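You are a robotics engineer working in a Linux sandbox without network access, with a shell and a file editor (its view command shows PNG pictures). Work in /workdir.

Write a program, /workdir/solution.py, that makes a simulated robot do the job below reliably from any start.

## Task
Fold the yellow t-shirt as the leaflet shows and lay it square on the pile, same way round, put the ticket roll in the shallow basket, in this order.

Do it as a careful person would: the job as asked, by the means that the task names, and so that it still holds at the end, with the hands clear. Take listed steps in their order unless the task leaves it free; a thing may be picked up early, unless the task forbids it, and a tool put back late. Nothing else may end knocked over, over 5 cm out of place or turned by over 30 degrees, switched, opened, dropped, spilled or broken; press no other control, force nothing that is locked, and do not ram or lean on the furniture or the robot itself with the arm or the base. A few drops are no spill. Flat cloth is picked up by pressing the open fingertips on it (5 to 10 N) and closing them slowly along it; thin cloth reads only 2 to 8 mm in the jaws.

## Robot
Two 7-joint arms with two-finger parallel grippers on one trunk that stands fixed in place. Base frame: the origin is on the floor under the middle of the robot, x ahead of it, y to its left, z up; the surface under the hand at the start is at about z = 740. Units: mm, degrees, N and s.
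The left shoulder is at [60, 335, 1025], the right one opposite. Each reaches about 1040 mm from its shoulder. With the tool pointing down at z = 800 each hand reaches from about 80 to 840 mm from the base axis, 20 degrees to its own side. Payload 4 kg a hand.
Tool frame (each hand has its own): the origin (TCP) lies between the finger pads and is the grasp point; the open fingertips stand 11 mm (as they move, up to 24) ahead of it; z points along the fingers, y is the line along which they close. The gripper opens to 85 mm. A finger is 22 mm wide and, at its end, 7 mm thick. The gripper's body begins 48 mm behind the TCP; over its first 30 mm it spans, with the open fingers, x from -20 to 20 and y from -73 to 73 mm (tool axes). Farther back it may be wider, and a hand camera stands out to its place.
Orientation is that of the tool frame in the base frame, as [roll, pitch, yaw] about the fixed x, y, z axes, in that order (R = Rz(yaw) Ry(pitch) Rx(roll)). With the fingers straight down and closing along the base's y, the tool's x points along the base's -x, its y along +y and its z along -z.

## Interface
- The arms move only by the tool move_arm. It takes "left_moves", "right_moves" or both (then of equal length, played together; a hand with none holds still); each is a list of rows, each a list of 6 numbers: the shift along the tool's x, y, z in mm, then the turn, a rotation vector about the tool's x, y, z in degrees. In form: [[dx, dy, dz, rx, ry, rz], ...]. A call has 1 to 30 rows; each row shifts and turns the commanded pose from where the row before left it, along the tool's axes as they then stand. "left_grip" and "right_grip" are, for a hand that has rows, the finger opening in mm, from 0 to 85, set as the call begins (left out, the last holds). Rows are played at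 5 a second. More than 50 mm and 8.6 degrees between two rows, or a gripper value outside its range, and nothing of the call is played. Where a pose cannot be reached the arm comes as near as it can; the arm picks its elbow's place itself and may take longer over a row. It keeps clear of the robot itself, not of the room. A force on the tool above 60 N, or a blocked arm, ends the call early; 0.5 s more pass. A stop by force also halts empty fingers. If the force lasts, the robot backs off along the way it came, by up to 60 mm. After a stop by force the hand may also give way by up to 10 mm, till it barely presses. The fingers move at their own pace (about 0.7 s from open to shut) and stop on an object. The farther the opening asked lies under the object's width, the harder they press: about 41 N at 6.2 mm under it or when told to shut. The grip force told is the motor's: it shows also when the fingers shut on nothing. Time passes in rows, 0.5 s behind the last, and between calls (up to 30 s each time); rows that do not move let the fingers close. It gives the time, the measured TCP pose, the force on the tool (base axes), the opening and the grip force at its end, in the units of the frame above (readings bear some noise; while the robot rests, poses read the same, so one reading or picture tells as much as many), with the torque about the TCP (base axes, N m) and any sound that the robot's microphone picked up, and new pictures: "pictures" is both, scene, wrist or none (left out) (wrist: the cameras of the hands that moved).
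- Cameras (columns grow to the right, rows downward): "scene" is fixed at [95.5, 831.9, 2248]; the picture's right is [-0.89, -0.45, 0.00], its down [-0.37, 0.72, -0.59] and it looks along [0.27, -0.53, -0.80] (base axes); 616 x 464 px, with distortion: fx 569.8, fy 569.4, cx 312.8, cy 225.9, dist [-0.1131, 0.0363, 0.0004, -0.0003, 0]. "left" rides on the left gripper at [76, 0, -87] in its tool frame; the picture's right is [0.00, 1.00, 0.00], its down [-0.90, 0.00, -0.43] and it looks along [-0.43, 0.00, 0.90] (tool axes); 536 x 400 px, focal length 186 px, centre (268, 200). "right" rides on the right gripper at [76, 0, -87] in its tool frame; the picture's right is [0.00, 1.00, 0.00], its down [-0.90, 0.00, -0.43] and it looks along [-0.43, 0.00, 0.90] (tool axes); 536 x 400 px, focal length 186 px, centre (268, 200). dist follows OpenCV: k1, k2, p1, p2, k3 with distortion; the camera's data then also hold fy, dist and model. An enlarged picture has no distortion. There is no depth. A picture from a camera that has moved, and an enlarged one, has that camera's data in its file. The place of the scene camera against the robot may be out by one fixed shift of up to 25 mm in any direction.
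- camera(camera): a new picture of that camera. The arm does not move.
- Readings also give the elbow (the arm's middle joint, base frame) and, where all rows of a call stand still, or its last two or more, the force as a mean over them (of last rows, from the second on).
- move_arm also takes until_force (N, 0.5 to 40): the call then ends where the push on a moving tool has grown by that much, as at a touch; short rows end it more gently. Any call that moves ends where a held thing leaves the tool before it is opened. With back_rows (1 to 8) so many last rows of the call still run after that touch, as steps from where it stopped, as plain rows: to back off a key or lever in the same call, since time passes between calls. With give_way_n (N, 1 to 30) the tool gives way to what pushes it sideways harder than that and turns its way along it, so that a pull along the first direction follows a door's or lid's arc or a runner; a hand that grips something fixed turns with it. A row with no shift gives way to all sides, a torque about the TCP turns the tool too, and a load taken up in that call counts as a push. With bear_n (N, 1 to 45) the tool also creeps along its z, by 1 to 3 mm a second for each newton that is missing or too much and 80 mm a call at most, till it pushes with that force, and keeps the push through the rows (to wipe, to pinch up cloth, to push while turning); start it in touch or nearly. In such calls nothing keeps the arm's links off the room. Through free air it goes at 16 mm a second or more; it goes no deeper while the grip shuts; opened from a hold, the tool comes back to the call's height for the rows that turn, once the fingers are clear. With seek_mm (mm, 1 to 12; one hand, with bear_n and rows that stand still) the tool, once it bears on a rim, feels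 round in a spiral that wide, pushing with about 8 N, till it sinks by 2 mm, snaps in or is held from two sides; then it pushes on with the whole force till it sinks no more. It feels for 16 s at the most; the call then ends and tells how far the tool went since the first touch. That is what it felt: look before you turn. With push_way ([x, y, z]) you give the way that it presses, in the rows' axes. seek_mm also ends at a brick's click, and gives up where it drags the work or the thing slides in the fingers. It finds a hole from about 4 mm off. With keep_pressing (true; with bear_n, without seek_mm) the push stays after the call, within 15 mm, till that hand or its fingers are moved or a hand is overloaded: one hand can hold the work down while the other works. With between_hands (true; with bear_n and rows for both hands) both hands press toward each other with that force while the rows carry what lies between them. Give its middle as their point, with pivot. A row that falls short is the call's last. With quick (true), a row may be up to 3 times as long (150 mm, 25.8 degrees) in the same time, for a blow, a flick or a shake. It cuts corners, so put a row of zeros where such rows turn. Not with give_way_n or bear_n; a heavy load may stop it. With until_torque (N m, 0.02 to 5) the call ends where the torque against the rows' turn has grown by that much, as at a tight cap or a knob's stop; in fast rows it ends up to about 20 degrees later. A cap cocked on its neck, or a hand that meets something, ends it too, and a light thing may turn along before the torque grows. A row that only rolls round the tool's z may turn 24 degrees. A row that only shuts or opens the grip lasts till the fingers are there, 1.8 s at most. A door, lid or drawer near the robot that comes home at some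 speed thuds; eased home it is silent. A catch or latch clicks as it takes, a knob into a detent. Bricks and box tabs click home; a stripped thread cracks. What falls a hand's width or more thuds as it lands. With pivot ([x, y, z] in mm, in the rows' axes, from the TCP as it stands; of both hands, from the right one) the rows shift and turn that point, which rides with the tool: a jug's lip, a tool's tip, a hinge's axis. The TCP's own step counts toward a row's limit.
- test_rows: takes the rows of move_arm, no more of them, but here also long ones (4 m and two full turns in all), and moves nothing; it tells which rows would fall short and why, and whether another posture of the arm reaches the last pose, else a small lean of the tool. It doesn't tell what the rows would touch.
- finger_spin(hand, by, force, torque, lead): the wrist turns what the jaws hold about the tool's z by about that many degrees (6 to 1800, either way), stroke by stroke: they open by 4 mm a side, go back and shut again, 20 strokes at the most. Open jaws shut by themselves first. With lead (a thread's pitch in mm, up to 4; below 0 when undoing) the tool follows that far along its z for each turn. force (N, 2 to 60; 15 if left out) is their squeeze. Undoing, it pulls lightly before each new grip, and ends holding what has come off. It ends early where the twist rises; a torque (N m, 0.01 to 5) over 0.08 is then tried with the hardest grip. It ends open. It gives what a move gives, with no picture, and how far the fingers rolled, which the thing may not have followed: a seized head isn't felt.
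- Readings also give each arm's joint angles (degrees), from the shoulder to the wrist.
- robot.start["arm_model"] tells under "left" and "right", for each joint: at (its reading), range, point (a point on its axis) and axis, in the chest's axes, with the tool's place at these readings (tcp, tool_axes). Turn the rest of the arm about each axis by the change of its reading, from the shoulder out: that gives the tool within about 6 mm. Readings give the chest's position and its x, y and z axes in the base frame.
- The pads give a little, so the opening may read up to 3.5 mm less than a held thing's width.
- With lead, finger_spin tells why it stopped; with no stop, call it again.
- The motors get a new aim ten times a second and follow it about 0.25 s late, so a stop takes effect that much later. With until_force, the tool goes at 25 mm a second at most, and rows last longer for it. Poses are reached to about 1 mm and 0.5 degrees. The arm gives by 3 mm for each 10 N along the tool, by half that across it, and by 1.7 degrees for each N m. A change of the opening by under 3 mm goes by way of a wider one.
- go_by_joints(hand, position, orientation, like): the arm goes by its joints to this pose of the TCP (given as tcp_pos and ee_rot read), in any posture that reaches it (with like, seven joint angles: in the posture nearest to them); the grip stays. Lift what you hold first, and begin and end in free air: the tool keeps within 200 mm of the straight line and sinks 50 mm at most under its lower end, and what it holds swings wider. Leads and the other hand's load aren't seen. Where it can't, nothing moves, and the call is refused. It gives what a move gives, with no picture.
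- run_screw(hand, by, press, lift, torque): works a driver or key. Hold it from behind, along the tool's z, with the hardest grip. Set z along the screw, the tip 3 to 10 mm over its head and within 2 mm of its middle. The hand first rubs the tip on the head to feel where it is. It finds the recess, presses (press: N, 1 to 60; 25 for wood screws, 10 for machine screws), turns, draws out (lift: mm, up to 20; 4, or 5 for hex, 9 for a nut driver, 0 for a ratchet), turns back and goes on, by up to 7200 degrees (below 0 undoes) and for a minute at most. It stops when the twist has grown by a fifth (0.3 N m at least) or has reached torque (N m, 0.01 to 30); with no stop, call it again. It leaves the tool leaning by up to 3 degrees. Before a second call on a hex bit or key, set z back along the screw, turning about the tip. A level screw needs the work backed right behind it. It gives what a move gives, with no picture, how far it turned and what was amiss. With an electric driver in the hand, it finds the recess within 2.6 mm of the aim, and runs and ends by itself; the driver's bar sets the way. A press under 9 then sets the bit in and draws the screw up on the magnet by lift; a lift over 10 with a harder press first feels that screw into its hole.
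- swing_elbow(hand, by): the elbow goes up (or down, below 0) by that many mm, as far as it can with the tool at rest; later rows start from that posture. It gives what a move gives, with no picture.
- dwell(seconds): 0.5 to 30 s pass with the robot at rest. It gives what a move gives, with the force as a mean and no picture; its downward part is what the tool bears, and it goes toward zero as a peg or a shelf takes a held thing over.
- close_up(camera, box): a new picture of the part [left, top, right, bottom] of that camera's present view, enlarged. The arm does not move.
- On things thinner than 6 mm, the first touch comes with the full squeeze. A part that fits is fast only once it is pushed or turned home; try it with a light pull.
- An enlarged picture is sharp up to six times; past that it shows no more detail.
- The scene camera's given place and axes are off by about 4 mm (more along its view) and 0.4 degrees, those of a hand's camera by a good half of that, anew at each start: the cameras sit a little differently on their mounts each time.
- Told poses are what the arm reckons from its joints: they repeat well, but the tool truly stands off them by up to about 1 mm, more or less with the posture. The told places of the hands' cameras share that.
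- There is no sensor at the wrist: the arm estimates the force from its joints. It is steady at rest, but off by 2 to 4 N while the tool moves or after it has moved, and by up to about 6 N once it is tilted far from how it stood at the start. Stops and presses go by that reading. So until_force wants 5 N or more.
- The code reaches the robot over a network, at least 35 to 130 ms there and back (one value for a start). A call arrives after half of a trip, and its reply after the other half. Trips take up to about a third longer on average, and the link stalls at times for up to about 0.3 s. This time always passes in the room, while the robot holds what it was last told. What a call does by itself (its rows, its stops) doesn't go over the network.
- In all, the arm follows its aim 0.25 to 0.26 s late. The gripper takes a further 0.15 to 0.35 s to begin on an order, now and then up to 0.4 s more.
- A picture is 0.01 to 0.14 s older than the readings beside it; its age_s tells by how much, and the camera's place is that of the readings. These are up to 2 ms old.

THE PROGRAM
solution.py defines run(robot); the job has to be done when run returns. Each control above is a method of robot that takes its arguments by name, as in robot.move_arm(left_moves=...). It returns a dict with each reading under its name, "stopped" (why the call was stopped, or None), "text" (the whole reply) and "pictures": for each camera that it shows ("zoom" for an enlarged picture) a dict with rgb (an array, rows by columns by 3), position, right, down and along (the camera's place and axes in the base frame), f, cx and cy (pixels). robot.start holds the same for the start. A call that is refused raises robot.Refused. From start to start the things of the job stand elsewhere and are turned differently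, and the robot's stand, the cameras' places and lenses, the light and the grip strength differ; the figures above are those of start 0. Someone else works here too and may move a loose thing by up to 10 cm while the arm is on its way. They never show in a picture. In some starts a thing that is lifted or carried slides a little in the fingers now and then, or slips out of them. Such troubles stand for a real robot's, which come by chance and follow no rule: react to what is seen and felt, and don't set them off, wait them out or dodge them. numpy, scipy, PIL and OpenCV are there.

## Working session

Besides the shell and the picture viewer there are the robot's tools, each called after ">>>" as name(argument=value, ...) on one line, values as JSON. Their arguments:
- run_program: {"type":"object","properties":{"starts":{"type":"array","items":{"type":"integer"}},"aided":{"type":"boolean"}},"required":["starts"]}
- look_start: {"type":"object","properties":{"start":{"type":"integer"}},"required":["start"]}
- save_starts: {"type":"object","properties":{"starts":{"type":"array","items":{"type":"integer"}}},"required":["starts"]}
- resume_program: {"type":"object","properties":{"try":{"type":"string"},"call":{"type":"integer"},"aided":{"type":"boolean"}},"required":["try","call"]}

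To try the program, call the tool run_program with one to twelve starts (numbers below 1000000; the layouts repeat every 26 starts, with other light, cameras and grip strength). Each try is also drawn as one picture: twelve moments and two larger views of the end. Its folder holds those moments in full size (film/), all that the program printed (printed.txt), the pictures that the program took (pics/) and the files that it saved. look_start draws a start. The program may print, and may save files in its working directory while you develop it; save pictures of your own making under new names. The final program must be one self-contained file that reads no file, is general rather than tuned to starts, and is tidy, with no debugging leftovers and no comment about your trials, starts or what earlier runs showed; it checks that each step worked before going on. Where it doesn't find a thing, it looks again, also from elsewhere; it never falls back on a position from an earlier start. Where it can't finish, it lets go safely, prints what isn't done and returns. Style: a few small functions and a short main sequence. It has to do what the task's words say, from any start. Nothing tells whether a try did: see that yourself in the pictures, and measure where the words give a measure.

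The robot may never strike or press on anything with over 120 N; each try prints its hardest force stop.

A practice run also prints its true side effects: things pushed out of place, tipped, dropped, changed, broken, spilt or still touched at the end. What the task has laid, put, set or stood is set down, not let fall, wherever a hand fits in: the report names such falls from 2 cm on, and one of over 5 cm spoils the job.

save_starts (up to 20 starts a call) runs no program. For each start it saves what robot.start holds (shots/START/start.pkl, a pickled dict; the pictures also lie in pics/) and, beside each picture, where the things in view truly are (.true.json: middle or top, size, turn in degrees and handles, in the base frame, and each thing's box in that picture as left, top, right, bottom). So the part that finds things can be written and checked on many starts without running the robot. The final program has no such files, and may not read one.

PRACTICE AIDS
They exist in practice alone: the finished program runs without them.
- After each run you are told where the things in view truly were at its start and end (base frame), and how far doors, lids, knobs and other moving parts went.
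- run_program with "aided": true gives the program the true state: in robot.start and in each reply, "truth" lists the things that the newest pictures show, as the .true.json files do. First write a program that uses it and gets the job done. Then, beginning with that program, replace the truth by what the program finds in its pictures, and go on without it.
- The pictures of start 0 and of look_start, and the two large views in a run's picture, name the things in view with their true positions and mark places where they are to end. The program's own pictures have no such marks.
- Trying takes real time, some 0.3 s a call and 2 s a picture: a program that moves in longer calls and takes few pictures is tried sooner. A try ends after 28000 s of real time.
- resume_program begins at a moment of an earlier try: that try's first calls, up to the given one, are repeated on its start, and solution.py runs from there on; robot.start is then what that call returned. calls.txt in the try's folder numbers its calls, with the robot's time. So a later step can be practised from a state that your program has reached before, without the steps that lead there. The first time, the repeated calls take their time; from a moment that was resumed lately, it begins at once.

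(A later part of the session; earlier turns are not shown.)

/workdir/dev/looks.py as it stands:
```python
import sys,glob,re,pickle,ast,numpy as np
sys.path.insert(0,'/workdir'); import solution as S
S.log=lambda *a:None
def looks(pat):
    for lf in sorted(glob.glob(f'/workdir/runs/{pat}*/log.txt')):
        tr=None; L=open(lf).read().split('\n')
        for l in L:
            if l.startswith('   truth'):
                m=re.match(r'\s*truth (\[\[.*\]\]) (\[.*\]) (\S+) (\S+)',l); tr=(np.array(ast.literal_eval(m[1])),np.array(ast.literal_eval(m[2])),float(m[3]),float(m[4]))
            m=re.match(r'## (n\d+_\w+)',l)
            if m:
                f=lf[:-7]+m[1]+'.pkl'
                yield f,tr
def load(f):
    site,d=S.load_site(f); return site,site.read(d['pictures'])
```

```bash
cd /workdir && python3 dev/rv.py 4 420 380 037_113:n031 037_113:n044 037_113:n056 037_113:n072; ls runs/037_start113 | head -60; cat runs/037_start113/*.txt | grep -i "pile\|folded" | head -20
```

```text
calls.txt
film
film.png
joints.txt
log.txt
n031_bare.pkl
n031_bare.png
n044_bare.pkl
n044_bare.png
n056_bare.pkl
n056_bare.png
n072_spread.pkl
n072_spread.png
n082_side.pkl
n082_side.png
n096_box.pkl
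n096_box.png
n111_box.pkl
n111_box.png
n123_pile.pkl
n123_pile.png
n127_pile.pkl
n127_pile.png
n131_pile.pkl
n131_pile.png
pics
printed.txt
solution.py
112 [1722|217.2] lay_on_pile>locate>stand r[ 394 -499 1053][0 0 0] F[0 0 0] w85.2  
117 [1865|231.9] fold_and_stack>lay_on_pile>carry l[ 596 -499 1016][-125   39  -60] F[-1  2  0] w6.8 r[ 527 -623 1036][-125   15    0] F[2 0 0] w7.2  
119 [1937|237.8] fold_and_stack>lay_on_pile>carry l[ 446 -387  822][-125   15  -27] F[0 1 1] w6.8 r[ 373 -507  819][-125   15    9] F[ 2 -1  2] w7.2  GUARD 8
120 [1957|240.0] lay_on_pile>release>grip l[ 446 -387  828][-125   15  -27] F[0 2 0] w35.6 r[ 373 -507  821][-125   15    9] F[2 0 0] w36.4  
121 [1967|241.5] fold_and_stack>lay_on_pile>release l[ 422 -365  927][-125   15  -27] F[0 1 0] w35.6 r[ 354 -499  921][-125   15    9] F[ 1  0 -1] w36.4  
122 [1970|245.7] square_on_pile>view_pile>stand l[ 435  -62 1112][0 0 0] F[ 1 -1  0] w85.2 r[ 418 -497 1053][0 0 0] F[ 0 -2  0] w85.2  
## n123_pile area 40728.0  {'pile': (array([ 484.7, -497.8,  145.4]), array([221.6, 182.1])), 'overhang': 18, 'printed': (2000, None), 'at': array([ 9.5, 16. ]), 'ext': array([-116.6,  -88.7,  101. ,  116.9, -104.3,  -87.9,   85.4,  109.3])}
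124 [1973|248.1] fold_and_stack>square_on_pile>push_in r[ 427 -637  895][55  0  0] F[0 0 0] w40.0  
125 [1987|251.8] fold_and_stack>square_on_pile>push_in r[ 438 -622  886][55  0  0] F[ 0 -2 -1] w40.0  
126 [1989|254.1] square_on_pile>view_pile>stand l[ 435  -62 1112][0 0 0] F[0 0 0] w85.2 r[ 418 -498 1053][-1  0  0] F[ 0 -1  0] w85.2  
## n127_pile area 40560.0  {'pile': (array([ 484.7, -497.8,  145.4]), array([221.6, 182.1])), 'overhang': 15, 'printed': (1936, None), 'at': array([ 8.5, 14.6]), 'ext': array([-117.7,  -89.1,  100.9,  116.9, -104.7,  -88.3,   84. ,  106.5])}
128 [1992|256.4] fold_and_stack>square_on_pile>push_in r[ 428 -638  894][55  0  0] F[ 0 -2  1] w40.4  
129 [2006|260.2] fold_and_stack>square_on_pile>push_in r[ 439 -622  885][55  0  0] F[-1 -2 -1] w40.4  
130 [2008|262.5] square_on_pile>view_pile>stand l[ 435  -62 1112][0 0 0] F[0 0 0] w85.2 r[ 418 -498 1053][0 0 0] F[0 0 0] w85.2  
## n131_pile area 40508.0  {'pile': (array([ 484.7, -497.8,  145.4]), array([221.6, 182.1])), 'overhang': 15, 'printed': (1916, None), 'at': array([ 8.7, 14.5]), 'ext': array([-117.7,  -89.2,  100.9,  116.9, -104.3,  -88.1,   83.8,  106.5])}
```

View /workdir/pics/m.png

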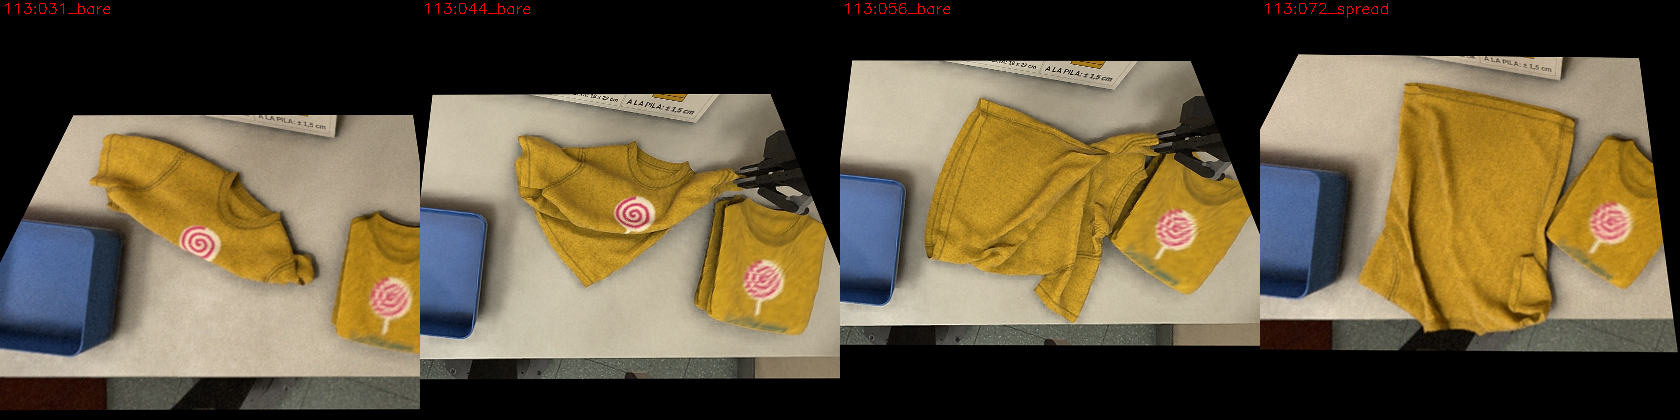

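```bash
cd /workdir && for r in runs/037_*; do echo "== $r"; grep -h "^## n.*\(spread\|side\|box\|pile\)" $r/log.txt | sed -e 's/array//g; s/np.float64//g; s/  */ /g; s/area [0-9.]*//' | cut -c1-210; done
```

```text
== runs/037_start104
## n073_spread  {'hem': '1@-7', 'fit': ((304.933), ([ 209. , -137.3, -4. ]))}
## n084_side  {'fit': ((-3.8), ([ 209.8, -125.9, -6. ]))}
## n097_box  {'box': (([ 453.3, -160.6, -4.6]), ([369.4, 182.1])), 'bulge': 17, 'dent': 19}
## n113_box  {'box': (([ 433. , -154.1, -4.8]), ([205.9, 196.7])), 'bulge': 13, 'dent': 16}
## n127_pile  {'pile': (([ 449.7, -502.6, 195.5]), ([217. , 181.9])), 'overhang': 20, 'printed': (1788, None), 'at': ([ 2.8, -20.1]), 'ext': ([-110.7, -89.3, 98.2, 113.5, -110.7, -90.7, 79.4, 91.1])}
## n131_pile  {'pile': (([ 449.7, -502.6, 195.5]), ([217. , 181.9])), 'overhang': 16, 'printed': (1720, None), 'at': ([ 3.1, -18.3]), 'ext': ([-111.3, -89.7, 98.2, 113. , -106.9, -89.3, 79.6, 91.4])}
## n135_pile  {'pile': (([ 449.7, -502.6, 195.5]), ([217. , 181.9])), 'overhang': 17, 'printed': (1720, None), 'at': ([ 3.1, -18.2]), 'ext': ([-111.3, -89.7, 98.3, 113.5, -107.7, -89.8, 79.7, 91.4])}
== runs/037_start105
## n056_spread  {'hem': '5@10', 'fit': ((275.231), ([289.4, -16.9, 8.4]))}
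## n071_spread  {'hem': '1@1', 'fit': ((280.049), ([283.1, 15. , 0.6]))}
## n084_spread  {'hem': '2@8', 'fit': ((272.059), ([280.4, 24.5, 0.6]))}
## n098_spread  {'hem': '1@3', 'fit': ((291.163), ([295.8, 2.7, 6.1]))}
## n117_spread  {'hem': '1@4', 'fit': ((292.669), ([274.9, 6.3, 3.3]))}
## n130_side  {'fit': ((-23.095), ([273.1, 37.4, -1.2]))}
## n141_box  {'box': (([506.4, 15.2, 3.4]), ([421.6, 161.5])), 'bulge': 11, 'dent': 17}
## n157_box  {'box': (([417. , 15.2, 5.8]), ([214. , 161.7])), 'bulge': 9, 'dent': 13}
## n171_pile  {'pile': (([ 488.8, -316.9, 187.6]), ([218.8, 183. ])), 'overhang': 14, 'printed': (1740, None), 'at': ([-10.8, 16.1]), 'ext': ([-123.8, -104.4, 95.7, 108.5, -104.9, -82.4, 72.2, 89.3])}
== runs/037_start106
## n055_spread  {'hem': '1@-1', 'fit': ((312.02), ([ 271.3, -165.1, -0.5]))}
## n066_side  {'fit': ((-1.676), ([ 271.4, -160.9, -0.9]))}
## n080_box  {'box': (([ 497.1, -163.5, 0.9]), ([422.3, 170.1])), 'bulge': 11, 'dent': 12}
## n097_box  {'box': (([ 424.8, -160.9, 3.3]), ([214.3, 175. ])), 'bulge': 9, 'dent': 9}
## n111_pile  {'pile': (([ 445.3, -557.9, 183.7]), ([217.4, 181.7])), 'overhang': 10, 'printed': (1884, None), 'at': ([-8.7, 6.8]), 'ext': ([-117. , -98. , 93.9, 106.5, -86.6, -72.8, 85. , 101.4])}
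== runs/037_start109
## n078_spread  {'hem': '1@2', 'fit': ((312.41), ([ 313.4, -261.5, 3.3]))}
## n089_side  {'fit': ((4.236), ([ 312.9, -253. , 2.4]))}
## n100_box  {'box': (([ 544.8, -235.3, -0.3]), ([415.7, 159.1])), 'bulge': 19, 'dent': 20}
## n117_box  {'box': (([ 465.5, -233.1, 4.5]), ([214.1, 164.3])), 'bulge': 12, 'dent': 17}
## n130_pile  {'pile': (([ 541. , -554.5, 210.7]), ([219.6, 180.6])), 'overhang': 11, 'printed': (2008, None), 'at': ([-11. , 31.1]), 'ext': ([-120.8, -99.7, 97.5, 112. , -84.9, -72.9, 80.2, 95.9])}
## n228_spread  {'hem': '1@-0', 'fit': ((298.426), ([ 315.8, -261.8, 2.4]))}
## n240_side  {'fit': ((-10.505), ([ 315. , -241.7, -0.4]))}
## n250_box  {'box': (([ 547. , -251.9, -0.1]), ([420.2, 164.5])), 'bulge': 11, 'dent': 13}
## n266_box  {'box': (([ 467.6, -247.8, 3. ]), ([206.6, 184.7])), 'bulge': 9, 'dent': 12}
## n280_pile  {'pile': (([ 533. , -558.4, 211. ]), ([220.5, 181.1])), 'overhang': 20, 'printed': (1916, None), 'at': ([-7.6, 18.9]), 'ext': ([-118.7, -95.4, 94. , 108. , -93.1, -77.7, 88.1, 111.3])}
## n284_pile  {'pile': (([ 533. , -558.4, 211. ]), ([220.5, 181.1])), 'overhang': 17, 'printed': (1780, None), 'at': ([-6.3, 16.8]), 'ext': ([-117. , -94.7, 95.4, 109.4, -92.4, -77.7, 85.6, 108.2])}
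## n288_pile  {'pile': (([ 533. , -558.4, 211. ]), ([220.5, 181.1])), 'overhang': 18, 'printed': (1836, None), 'at': ([-6.3, 16.9]), 'ext': ([-117. , -94.3, 96. , 109.8, -92.4, -77.3, 85.6, 108.6])}
== runs/037_start112
## n069_spread  {'hem': '1@1', 'fit': ((308.154), ([264.9, -85.7, -1.1]))}
## n080_side  {'fit': ((-3.543), ([264.9, -83. , -0.1]))}
## n094_box  {'box': (([489.5, -92.8, -1. ]), ([424., 174.])), 'bulge': 15, 'dent': 13}
## n111_box  {'box': (([416.4, -92.5, 1.6]), ([207.1, 178. ])), 'bulge': 10, 'dent': 7}
## n125_pile  {'pile': (([ 479.3, -390.2, 215.5]), ([216.3, 179.6])), 'overhang': 11, 'printed': (1808, None), 'at': ([ 11.7, -18.7]), 'ext': ([-107.4, -86. , 104.2, 116.7, -101.8, -85.3, 77.4, 97.6])}
== runs/037_start113
## n072_spread  {'hem': '1@-12', 'fit': ((302.503), ([ 260.2, -200.1, -10.2]))}
## n082_side  {'fit': ((3.951), ([ 259.1, -206. , -8.2]))}
## n096_box  {'box': (([ 479.7, -233.6, -10.3]), ([420.6, 172.7])), 'bulge': 17, 'dent': 15}
## n111_box  {'box': (([ 416.4, -227.6, -8.4]), ([205.3, 192.4])), 'bulge': 12, 'dent': 17}
## n123_pile  {'pile': (([ 484.7, -497.8, 145.4]), ([221.6, 182.1])), 'overhang': 18, 'printed': (2000, None), 'at': ([ 9.5, 16. ]), 'ext': ([-116.6, -88.7, 101. , 116.9, -104.3, -87.9, 85.4, 109.3])}
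## n127_pile  {'pile': (([ 484.7, -497.8, 145.4]), ([221.6, 182.1])), 'overhang': 15, 'printed': (1936, None), 'at': ([ 8.5, 14.6]), 'ext': ([-117.7, -89.1, 100.9, 116.9, -104.7, -88.3, 84. , 106.5])}
## n131_pile  {'pile': (([ 484.7, -497.8, 145.4]), ([221.6, 182.1])), 'overhang': 15, 'printed': (1916, None), 'at': ([ 8.7, 14.5]), 'ext': ([-117.7, -89.2, 100.9, 116.9, -104.3, -88.1, 83.8, 106.5])}
== runs/037_start116
## n058_spread  {'hem': '1@-1', 'fit': ((312.006), ([ 390.2, -182.7, 0. ]))}
## n085_spread  {'hem': '0@-0', 'fit': ((320.006), ([ 376.8, -187.4, 0.4]))}
## n097_side  {'fit': ((-1.423), ([ 376.8, -178.5, -0.5]))}
## n107_box  {'box': (([ 603. , -185.5, 0.8]), ([427.1, 171.4])), 'bulge': 12, 'dent': 9}
## n124_box  {'box': (([ 518.1, -182.5, 4.3]), ([215.7, 175.6])), 'bulge': 11, 'dent': 7}
## n141_pile  {'pile': (([ 581.4, -636.2, 198.4]), ([219.8, 180.6])), 'overhang': 10, 'printed': (1856, None), 'at': ([-15.2, 11.9]), 'ext': ([-119.5, -96.8, 93. , 107.5, -94.2, -76.5, 85.4, 100.6])}
== runs/037_start121
## n075_spread  {'hem': None, 'fit': ((306.318), ([247.8, 23.3, 2.3]))}
## n086_side  {'fit': ((-8.875), ([247.3, 35.7, 1.7]))}
## n096_box  {'box': (([481.2, 33.4, 4.2]), ([410. , 170.5])), 'bulge': 19, 'dent': 15}
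## n111_box  {'box': (([427.1, 24.9, 6.6]), ([211. , 182.6])), 'bulge': 11, 'dent': 9}
## n124_pile  {'pile': (([ 448.5, -398.5, 184.1]), ([215.9, 181.3])), 'overhang': 20, 'printed': (1940, None), 'at': ([-5.3, 3.4]), 'ext': ([-112.1, -94.6, 92.8, 108. , -85.7, -72.9, 89.1, 110.5])}
## n128_pile  {'pile': (([ 448.5, -398.5, 184.1]), ([215.9, 181.3])), 'overhang': 19, 'printed': (1932, None), 'at': ([-5.1, 3.5]), 'ext': ([-112. , -94.5, 93.2, 108.2, -85.6, -72.6, 88.3, 110.1])}
## n236_spread  {'hem': '0@2', 'fit': ((306.65), ([260.6, 22.3, 3.4]))}
## n247_side  {'fit': ((-2.894), ([260.4, 26.3, 3.6]))}
## n258_box  {'box': (([490. , 33.8, 3.2]), ([420. , 171.6])), 'bulge': 15, 'dent': 10}
## n273_box  {'box': (([424.1, 36.1, 4.8]), ([213.2, 177.3])), 'bulge': 10, 'dent': 11}
## n287_pile  {'pile': (([ 426.1, -383.2, 182.5]), ([217.3, 182. ])), 'overhang': 14, 'printed': (1844, None), 'at': ([ -4.9, -14.6]), 'ext': ([-123.5, -98.3, 93.5, 107.2, -95.3, -81.7, 77.3, 93.2])}
== runs/037_start123
## n058_spread  {'hem': None, 'fit': ((310.335), ([255.2, 83.8, 7.8]))}
## n072_side  {'fit': ((-1.371), ([253.7, 94.3, 7.1]))}
## n084_box  {'box': (([490.5, 121. , 13.1]), ([386. , 181.5])), 'bulge': 20, 'dent': 15}
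## n098_box  {'box': (([435.5, 111. , 12. ]), ([200.7, 183.6])), 'bulge': 12, 'dent': 7}
## n111_pile  {'pile': (([ 465.3, -293.7, 156. ]), ([220.3, 183. ])), 'overhang': 16, 'printed': (1860, None), 'at': ([ 2.2, -1.8]), 'ext': ([-119.8, -100.1, 89.6, 104.4, -96.3, -82.6, 87.1, 107.4])}
## n115_pile  {'pile': (([ 465.3, -293.7, 156. ]), ([220.3, 183. ])), 'overhang': 15, 'printed': (1872, None), 'at': ([ 2.2, -1.8]), 'ext': ([-119.8, -100.1, 89.6, 104. , -96.7, -82.6, 86.5, 105.6])}
== runs/037_start125
## n068_spread  {'hem': '1@1', 'fit': ((302.795), ([215.1, 10.7, 4. ]))}
## n078_side  {'fit': ((0.428), ([214.9, 13.1, 4.3]))}
## n088_box  {'box': (([454.6, 27.2, 3.2]), ([380.5, 170.7])), 'bulge': 18, 'dent': 21}
## n103_box  {'box': (([417.1, 29.1, 6.6]), ([209.8, 178.5])), 'bulge': 15, 'dent': 10}
## n116_pile  {'pile': (([ 443.6, -306.2, 187.1]), ([223.5, 184.3])), 'overhang': 16, 'printed': (1960, None), 'at': ([-6.6, 1. ]), 'ext': ([-118. , -97.4, 97.4, 112.7, -85.5, -73.6, 92.1, 107.3])}
## n120_pile  {'pile': (([ 443.6, -306.2, 187.1]), ([223.5, 184.3])), 'overhang': 16, 'printed': (1964, None), 'at': ([-6.4, 0.9]), 'ext': ([-118. , -97.1, 97.4, 112.7, -85.7, -73.5, 92.2, 107.3])}
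```

```bash
cd /workdir && cat dev/rv.py; python3 dev/rv.py 6 300 240 037_104:n097 037_104:n113 037_106:n080 037_106:n097 037_109:n250 037_109:n266 037_113:n096 037_113:n111 037_121:n096 037_121:n111 037_123:n084 037_123:n098 037_125:n088 037_125:n103 037_116:n107 037_116:n124 037_112:n094 037_112:n111
```

```text
"""rv.py cols W R run_start:call ...: plan views round the cloth, any note"""
import sys; sys.path.insert(0,'/workdir/dev')
from looks import *
import cv2,os
os.chdir('/tmp'); cols,W,R=map(int,sys.argv[1:4]); ims=[]
for key in sys.argv[4:]:
    r,n=key.split(':')
    for f,tr in looks(r.replace('_','_start').replace('.','/')):
        if n in os.path.basename(f):
            d=pickle.load(open(f,'rb')); p=d['pictures'][int(os.environ.get('V',-1))]; z=744; k=W/(2*R)
            if 'pile' in f: c=d['site']['pile'].frame[:2]; z=796
            else:
                pts=S.GRID[load(f)[1].cloth]; c=(pts.min(0)+pts.max(0))/2
            a,b=np.meshgrid(R-np.arange(W)/k,R-np.arange(W)/k,indexing='ij'); P=np.dstack([a+c[0],b+c[1],np.full(a.shape,z)])
            u,v=S.project(p,P,9); im=cv2.remap(np.ascontiguousarray(p['rgb'][...,::-1]),u,v,2); im=np.clip(im*(200/np.percentile(im[...,2],90)),0,255).astype('u1')
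            q=lambda p:(int((R-(p[1]-c[1]))*k),int((R-(p[0]-c[0]))*k))
            if tr is not None:
                for i,p in enumerate([*tr[0],tr[1]]): cv2.circle(im,q(p),3,[(0,0,255),(0,0,255),(255,0,0),(255,0,0),(255,255,255)][i],-1)
            if 'pile' in f: cv2.polylines(im,[np.array([q(p) for p in S.corners_of(d['site']['pile'])])],True,(0,0,255),1)
            cv2.putText(im,f.split('start')[1].replace('/n',':')[:-4],(2,13),0,.5,(0,0,255),1); ims.append(im)
while len(ims)%cols: ims.append(ims[0]*0)
cv2.imwrite('/workdir/pics/m.png',np.vstack([np.hstack(ims[i:i+cols]) for i in range(0,len(ims),cols)]))
```

View /workdir/pics/m.png

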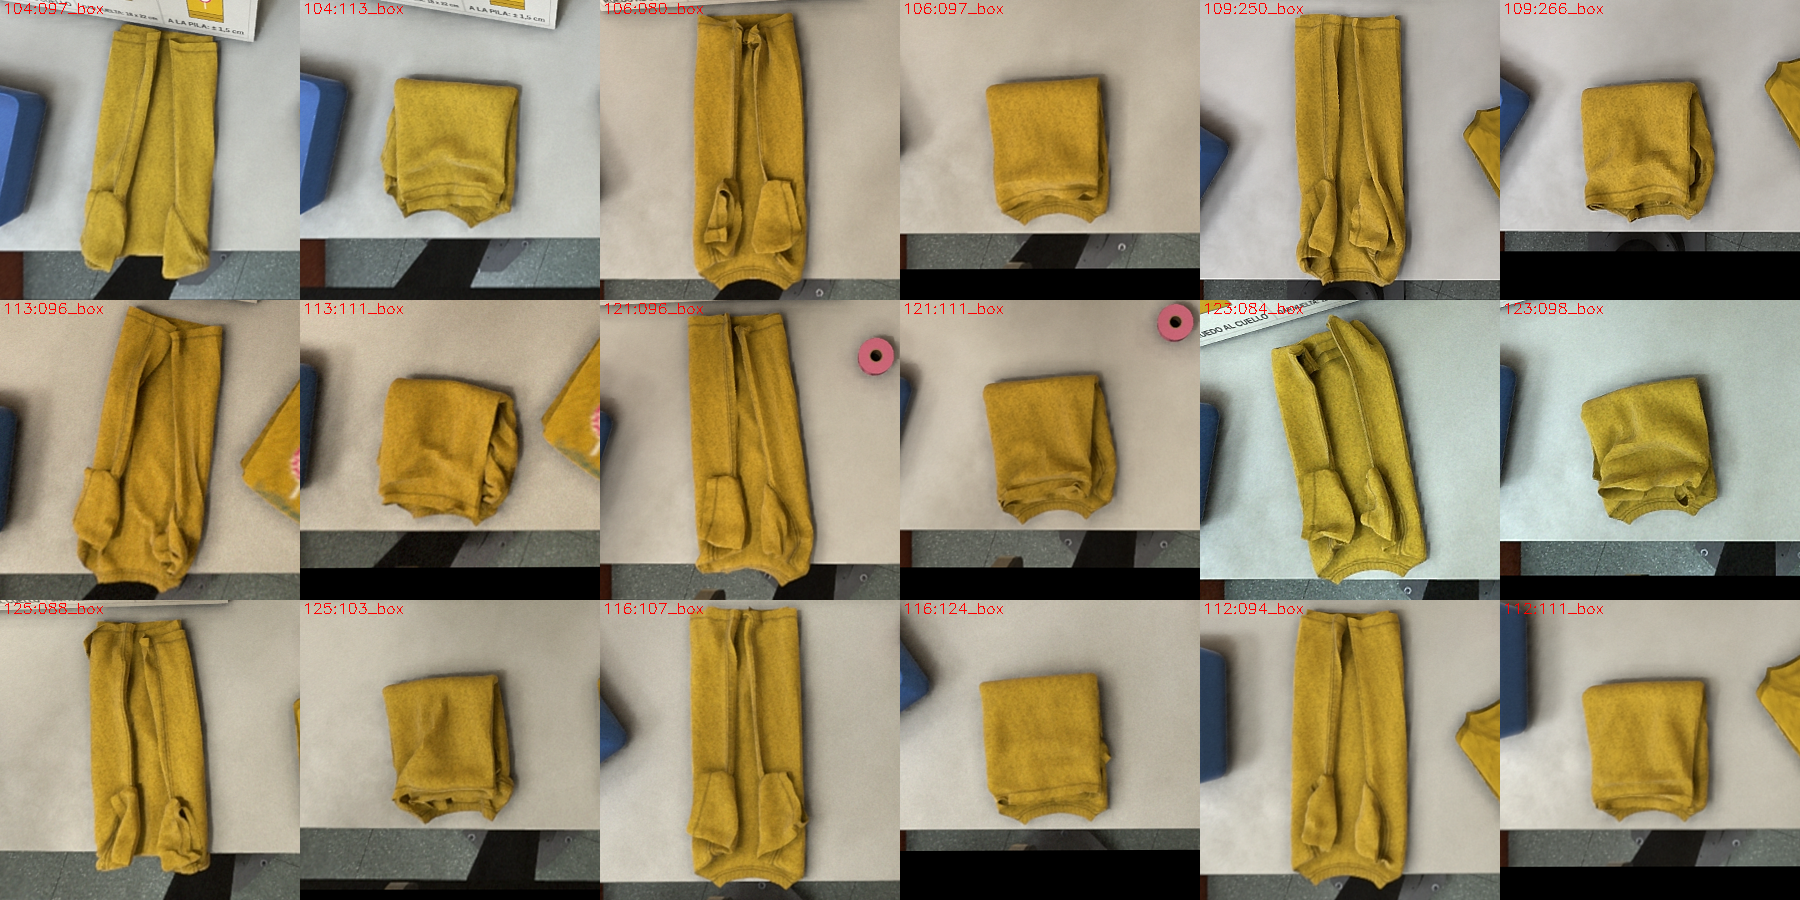

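```bash
cd /workdir && python3 dev/rv.py 4 420 150 037_104:n135 037_105:n171 037_106:n111 037_109:n130 037_109:n288 037_112:n125 037_113:n131 037_116:n141 037_121:n128 037_121:n287 037_123:n115 037_125:n120
```

```text
(no output)
```

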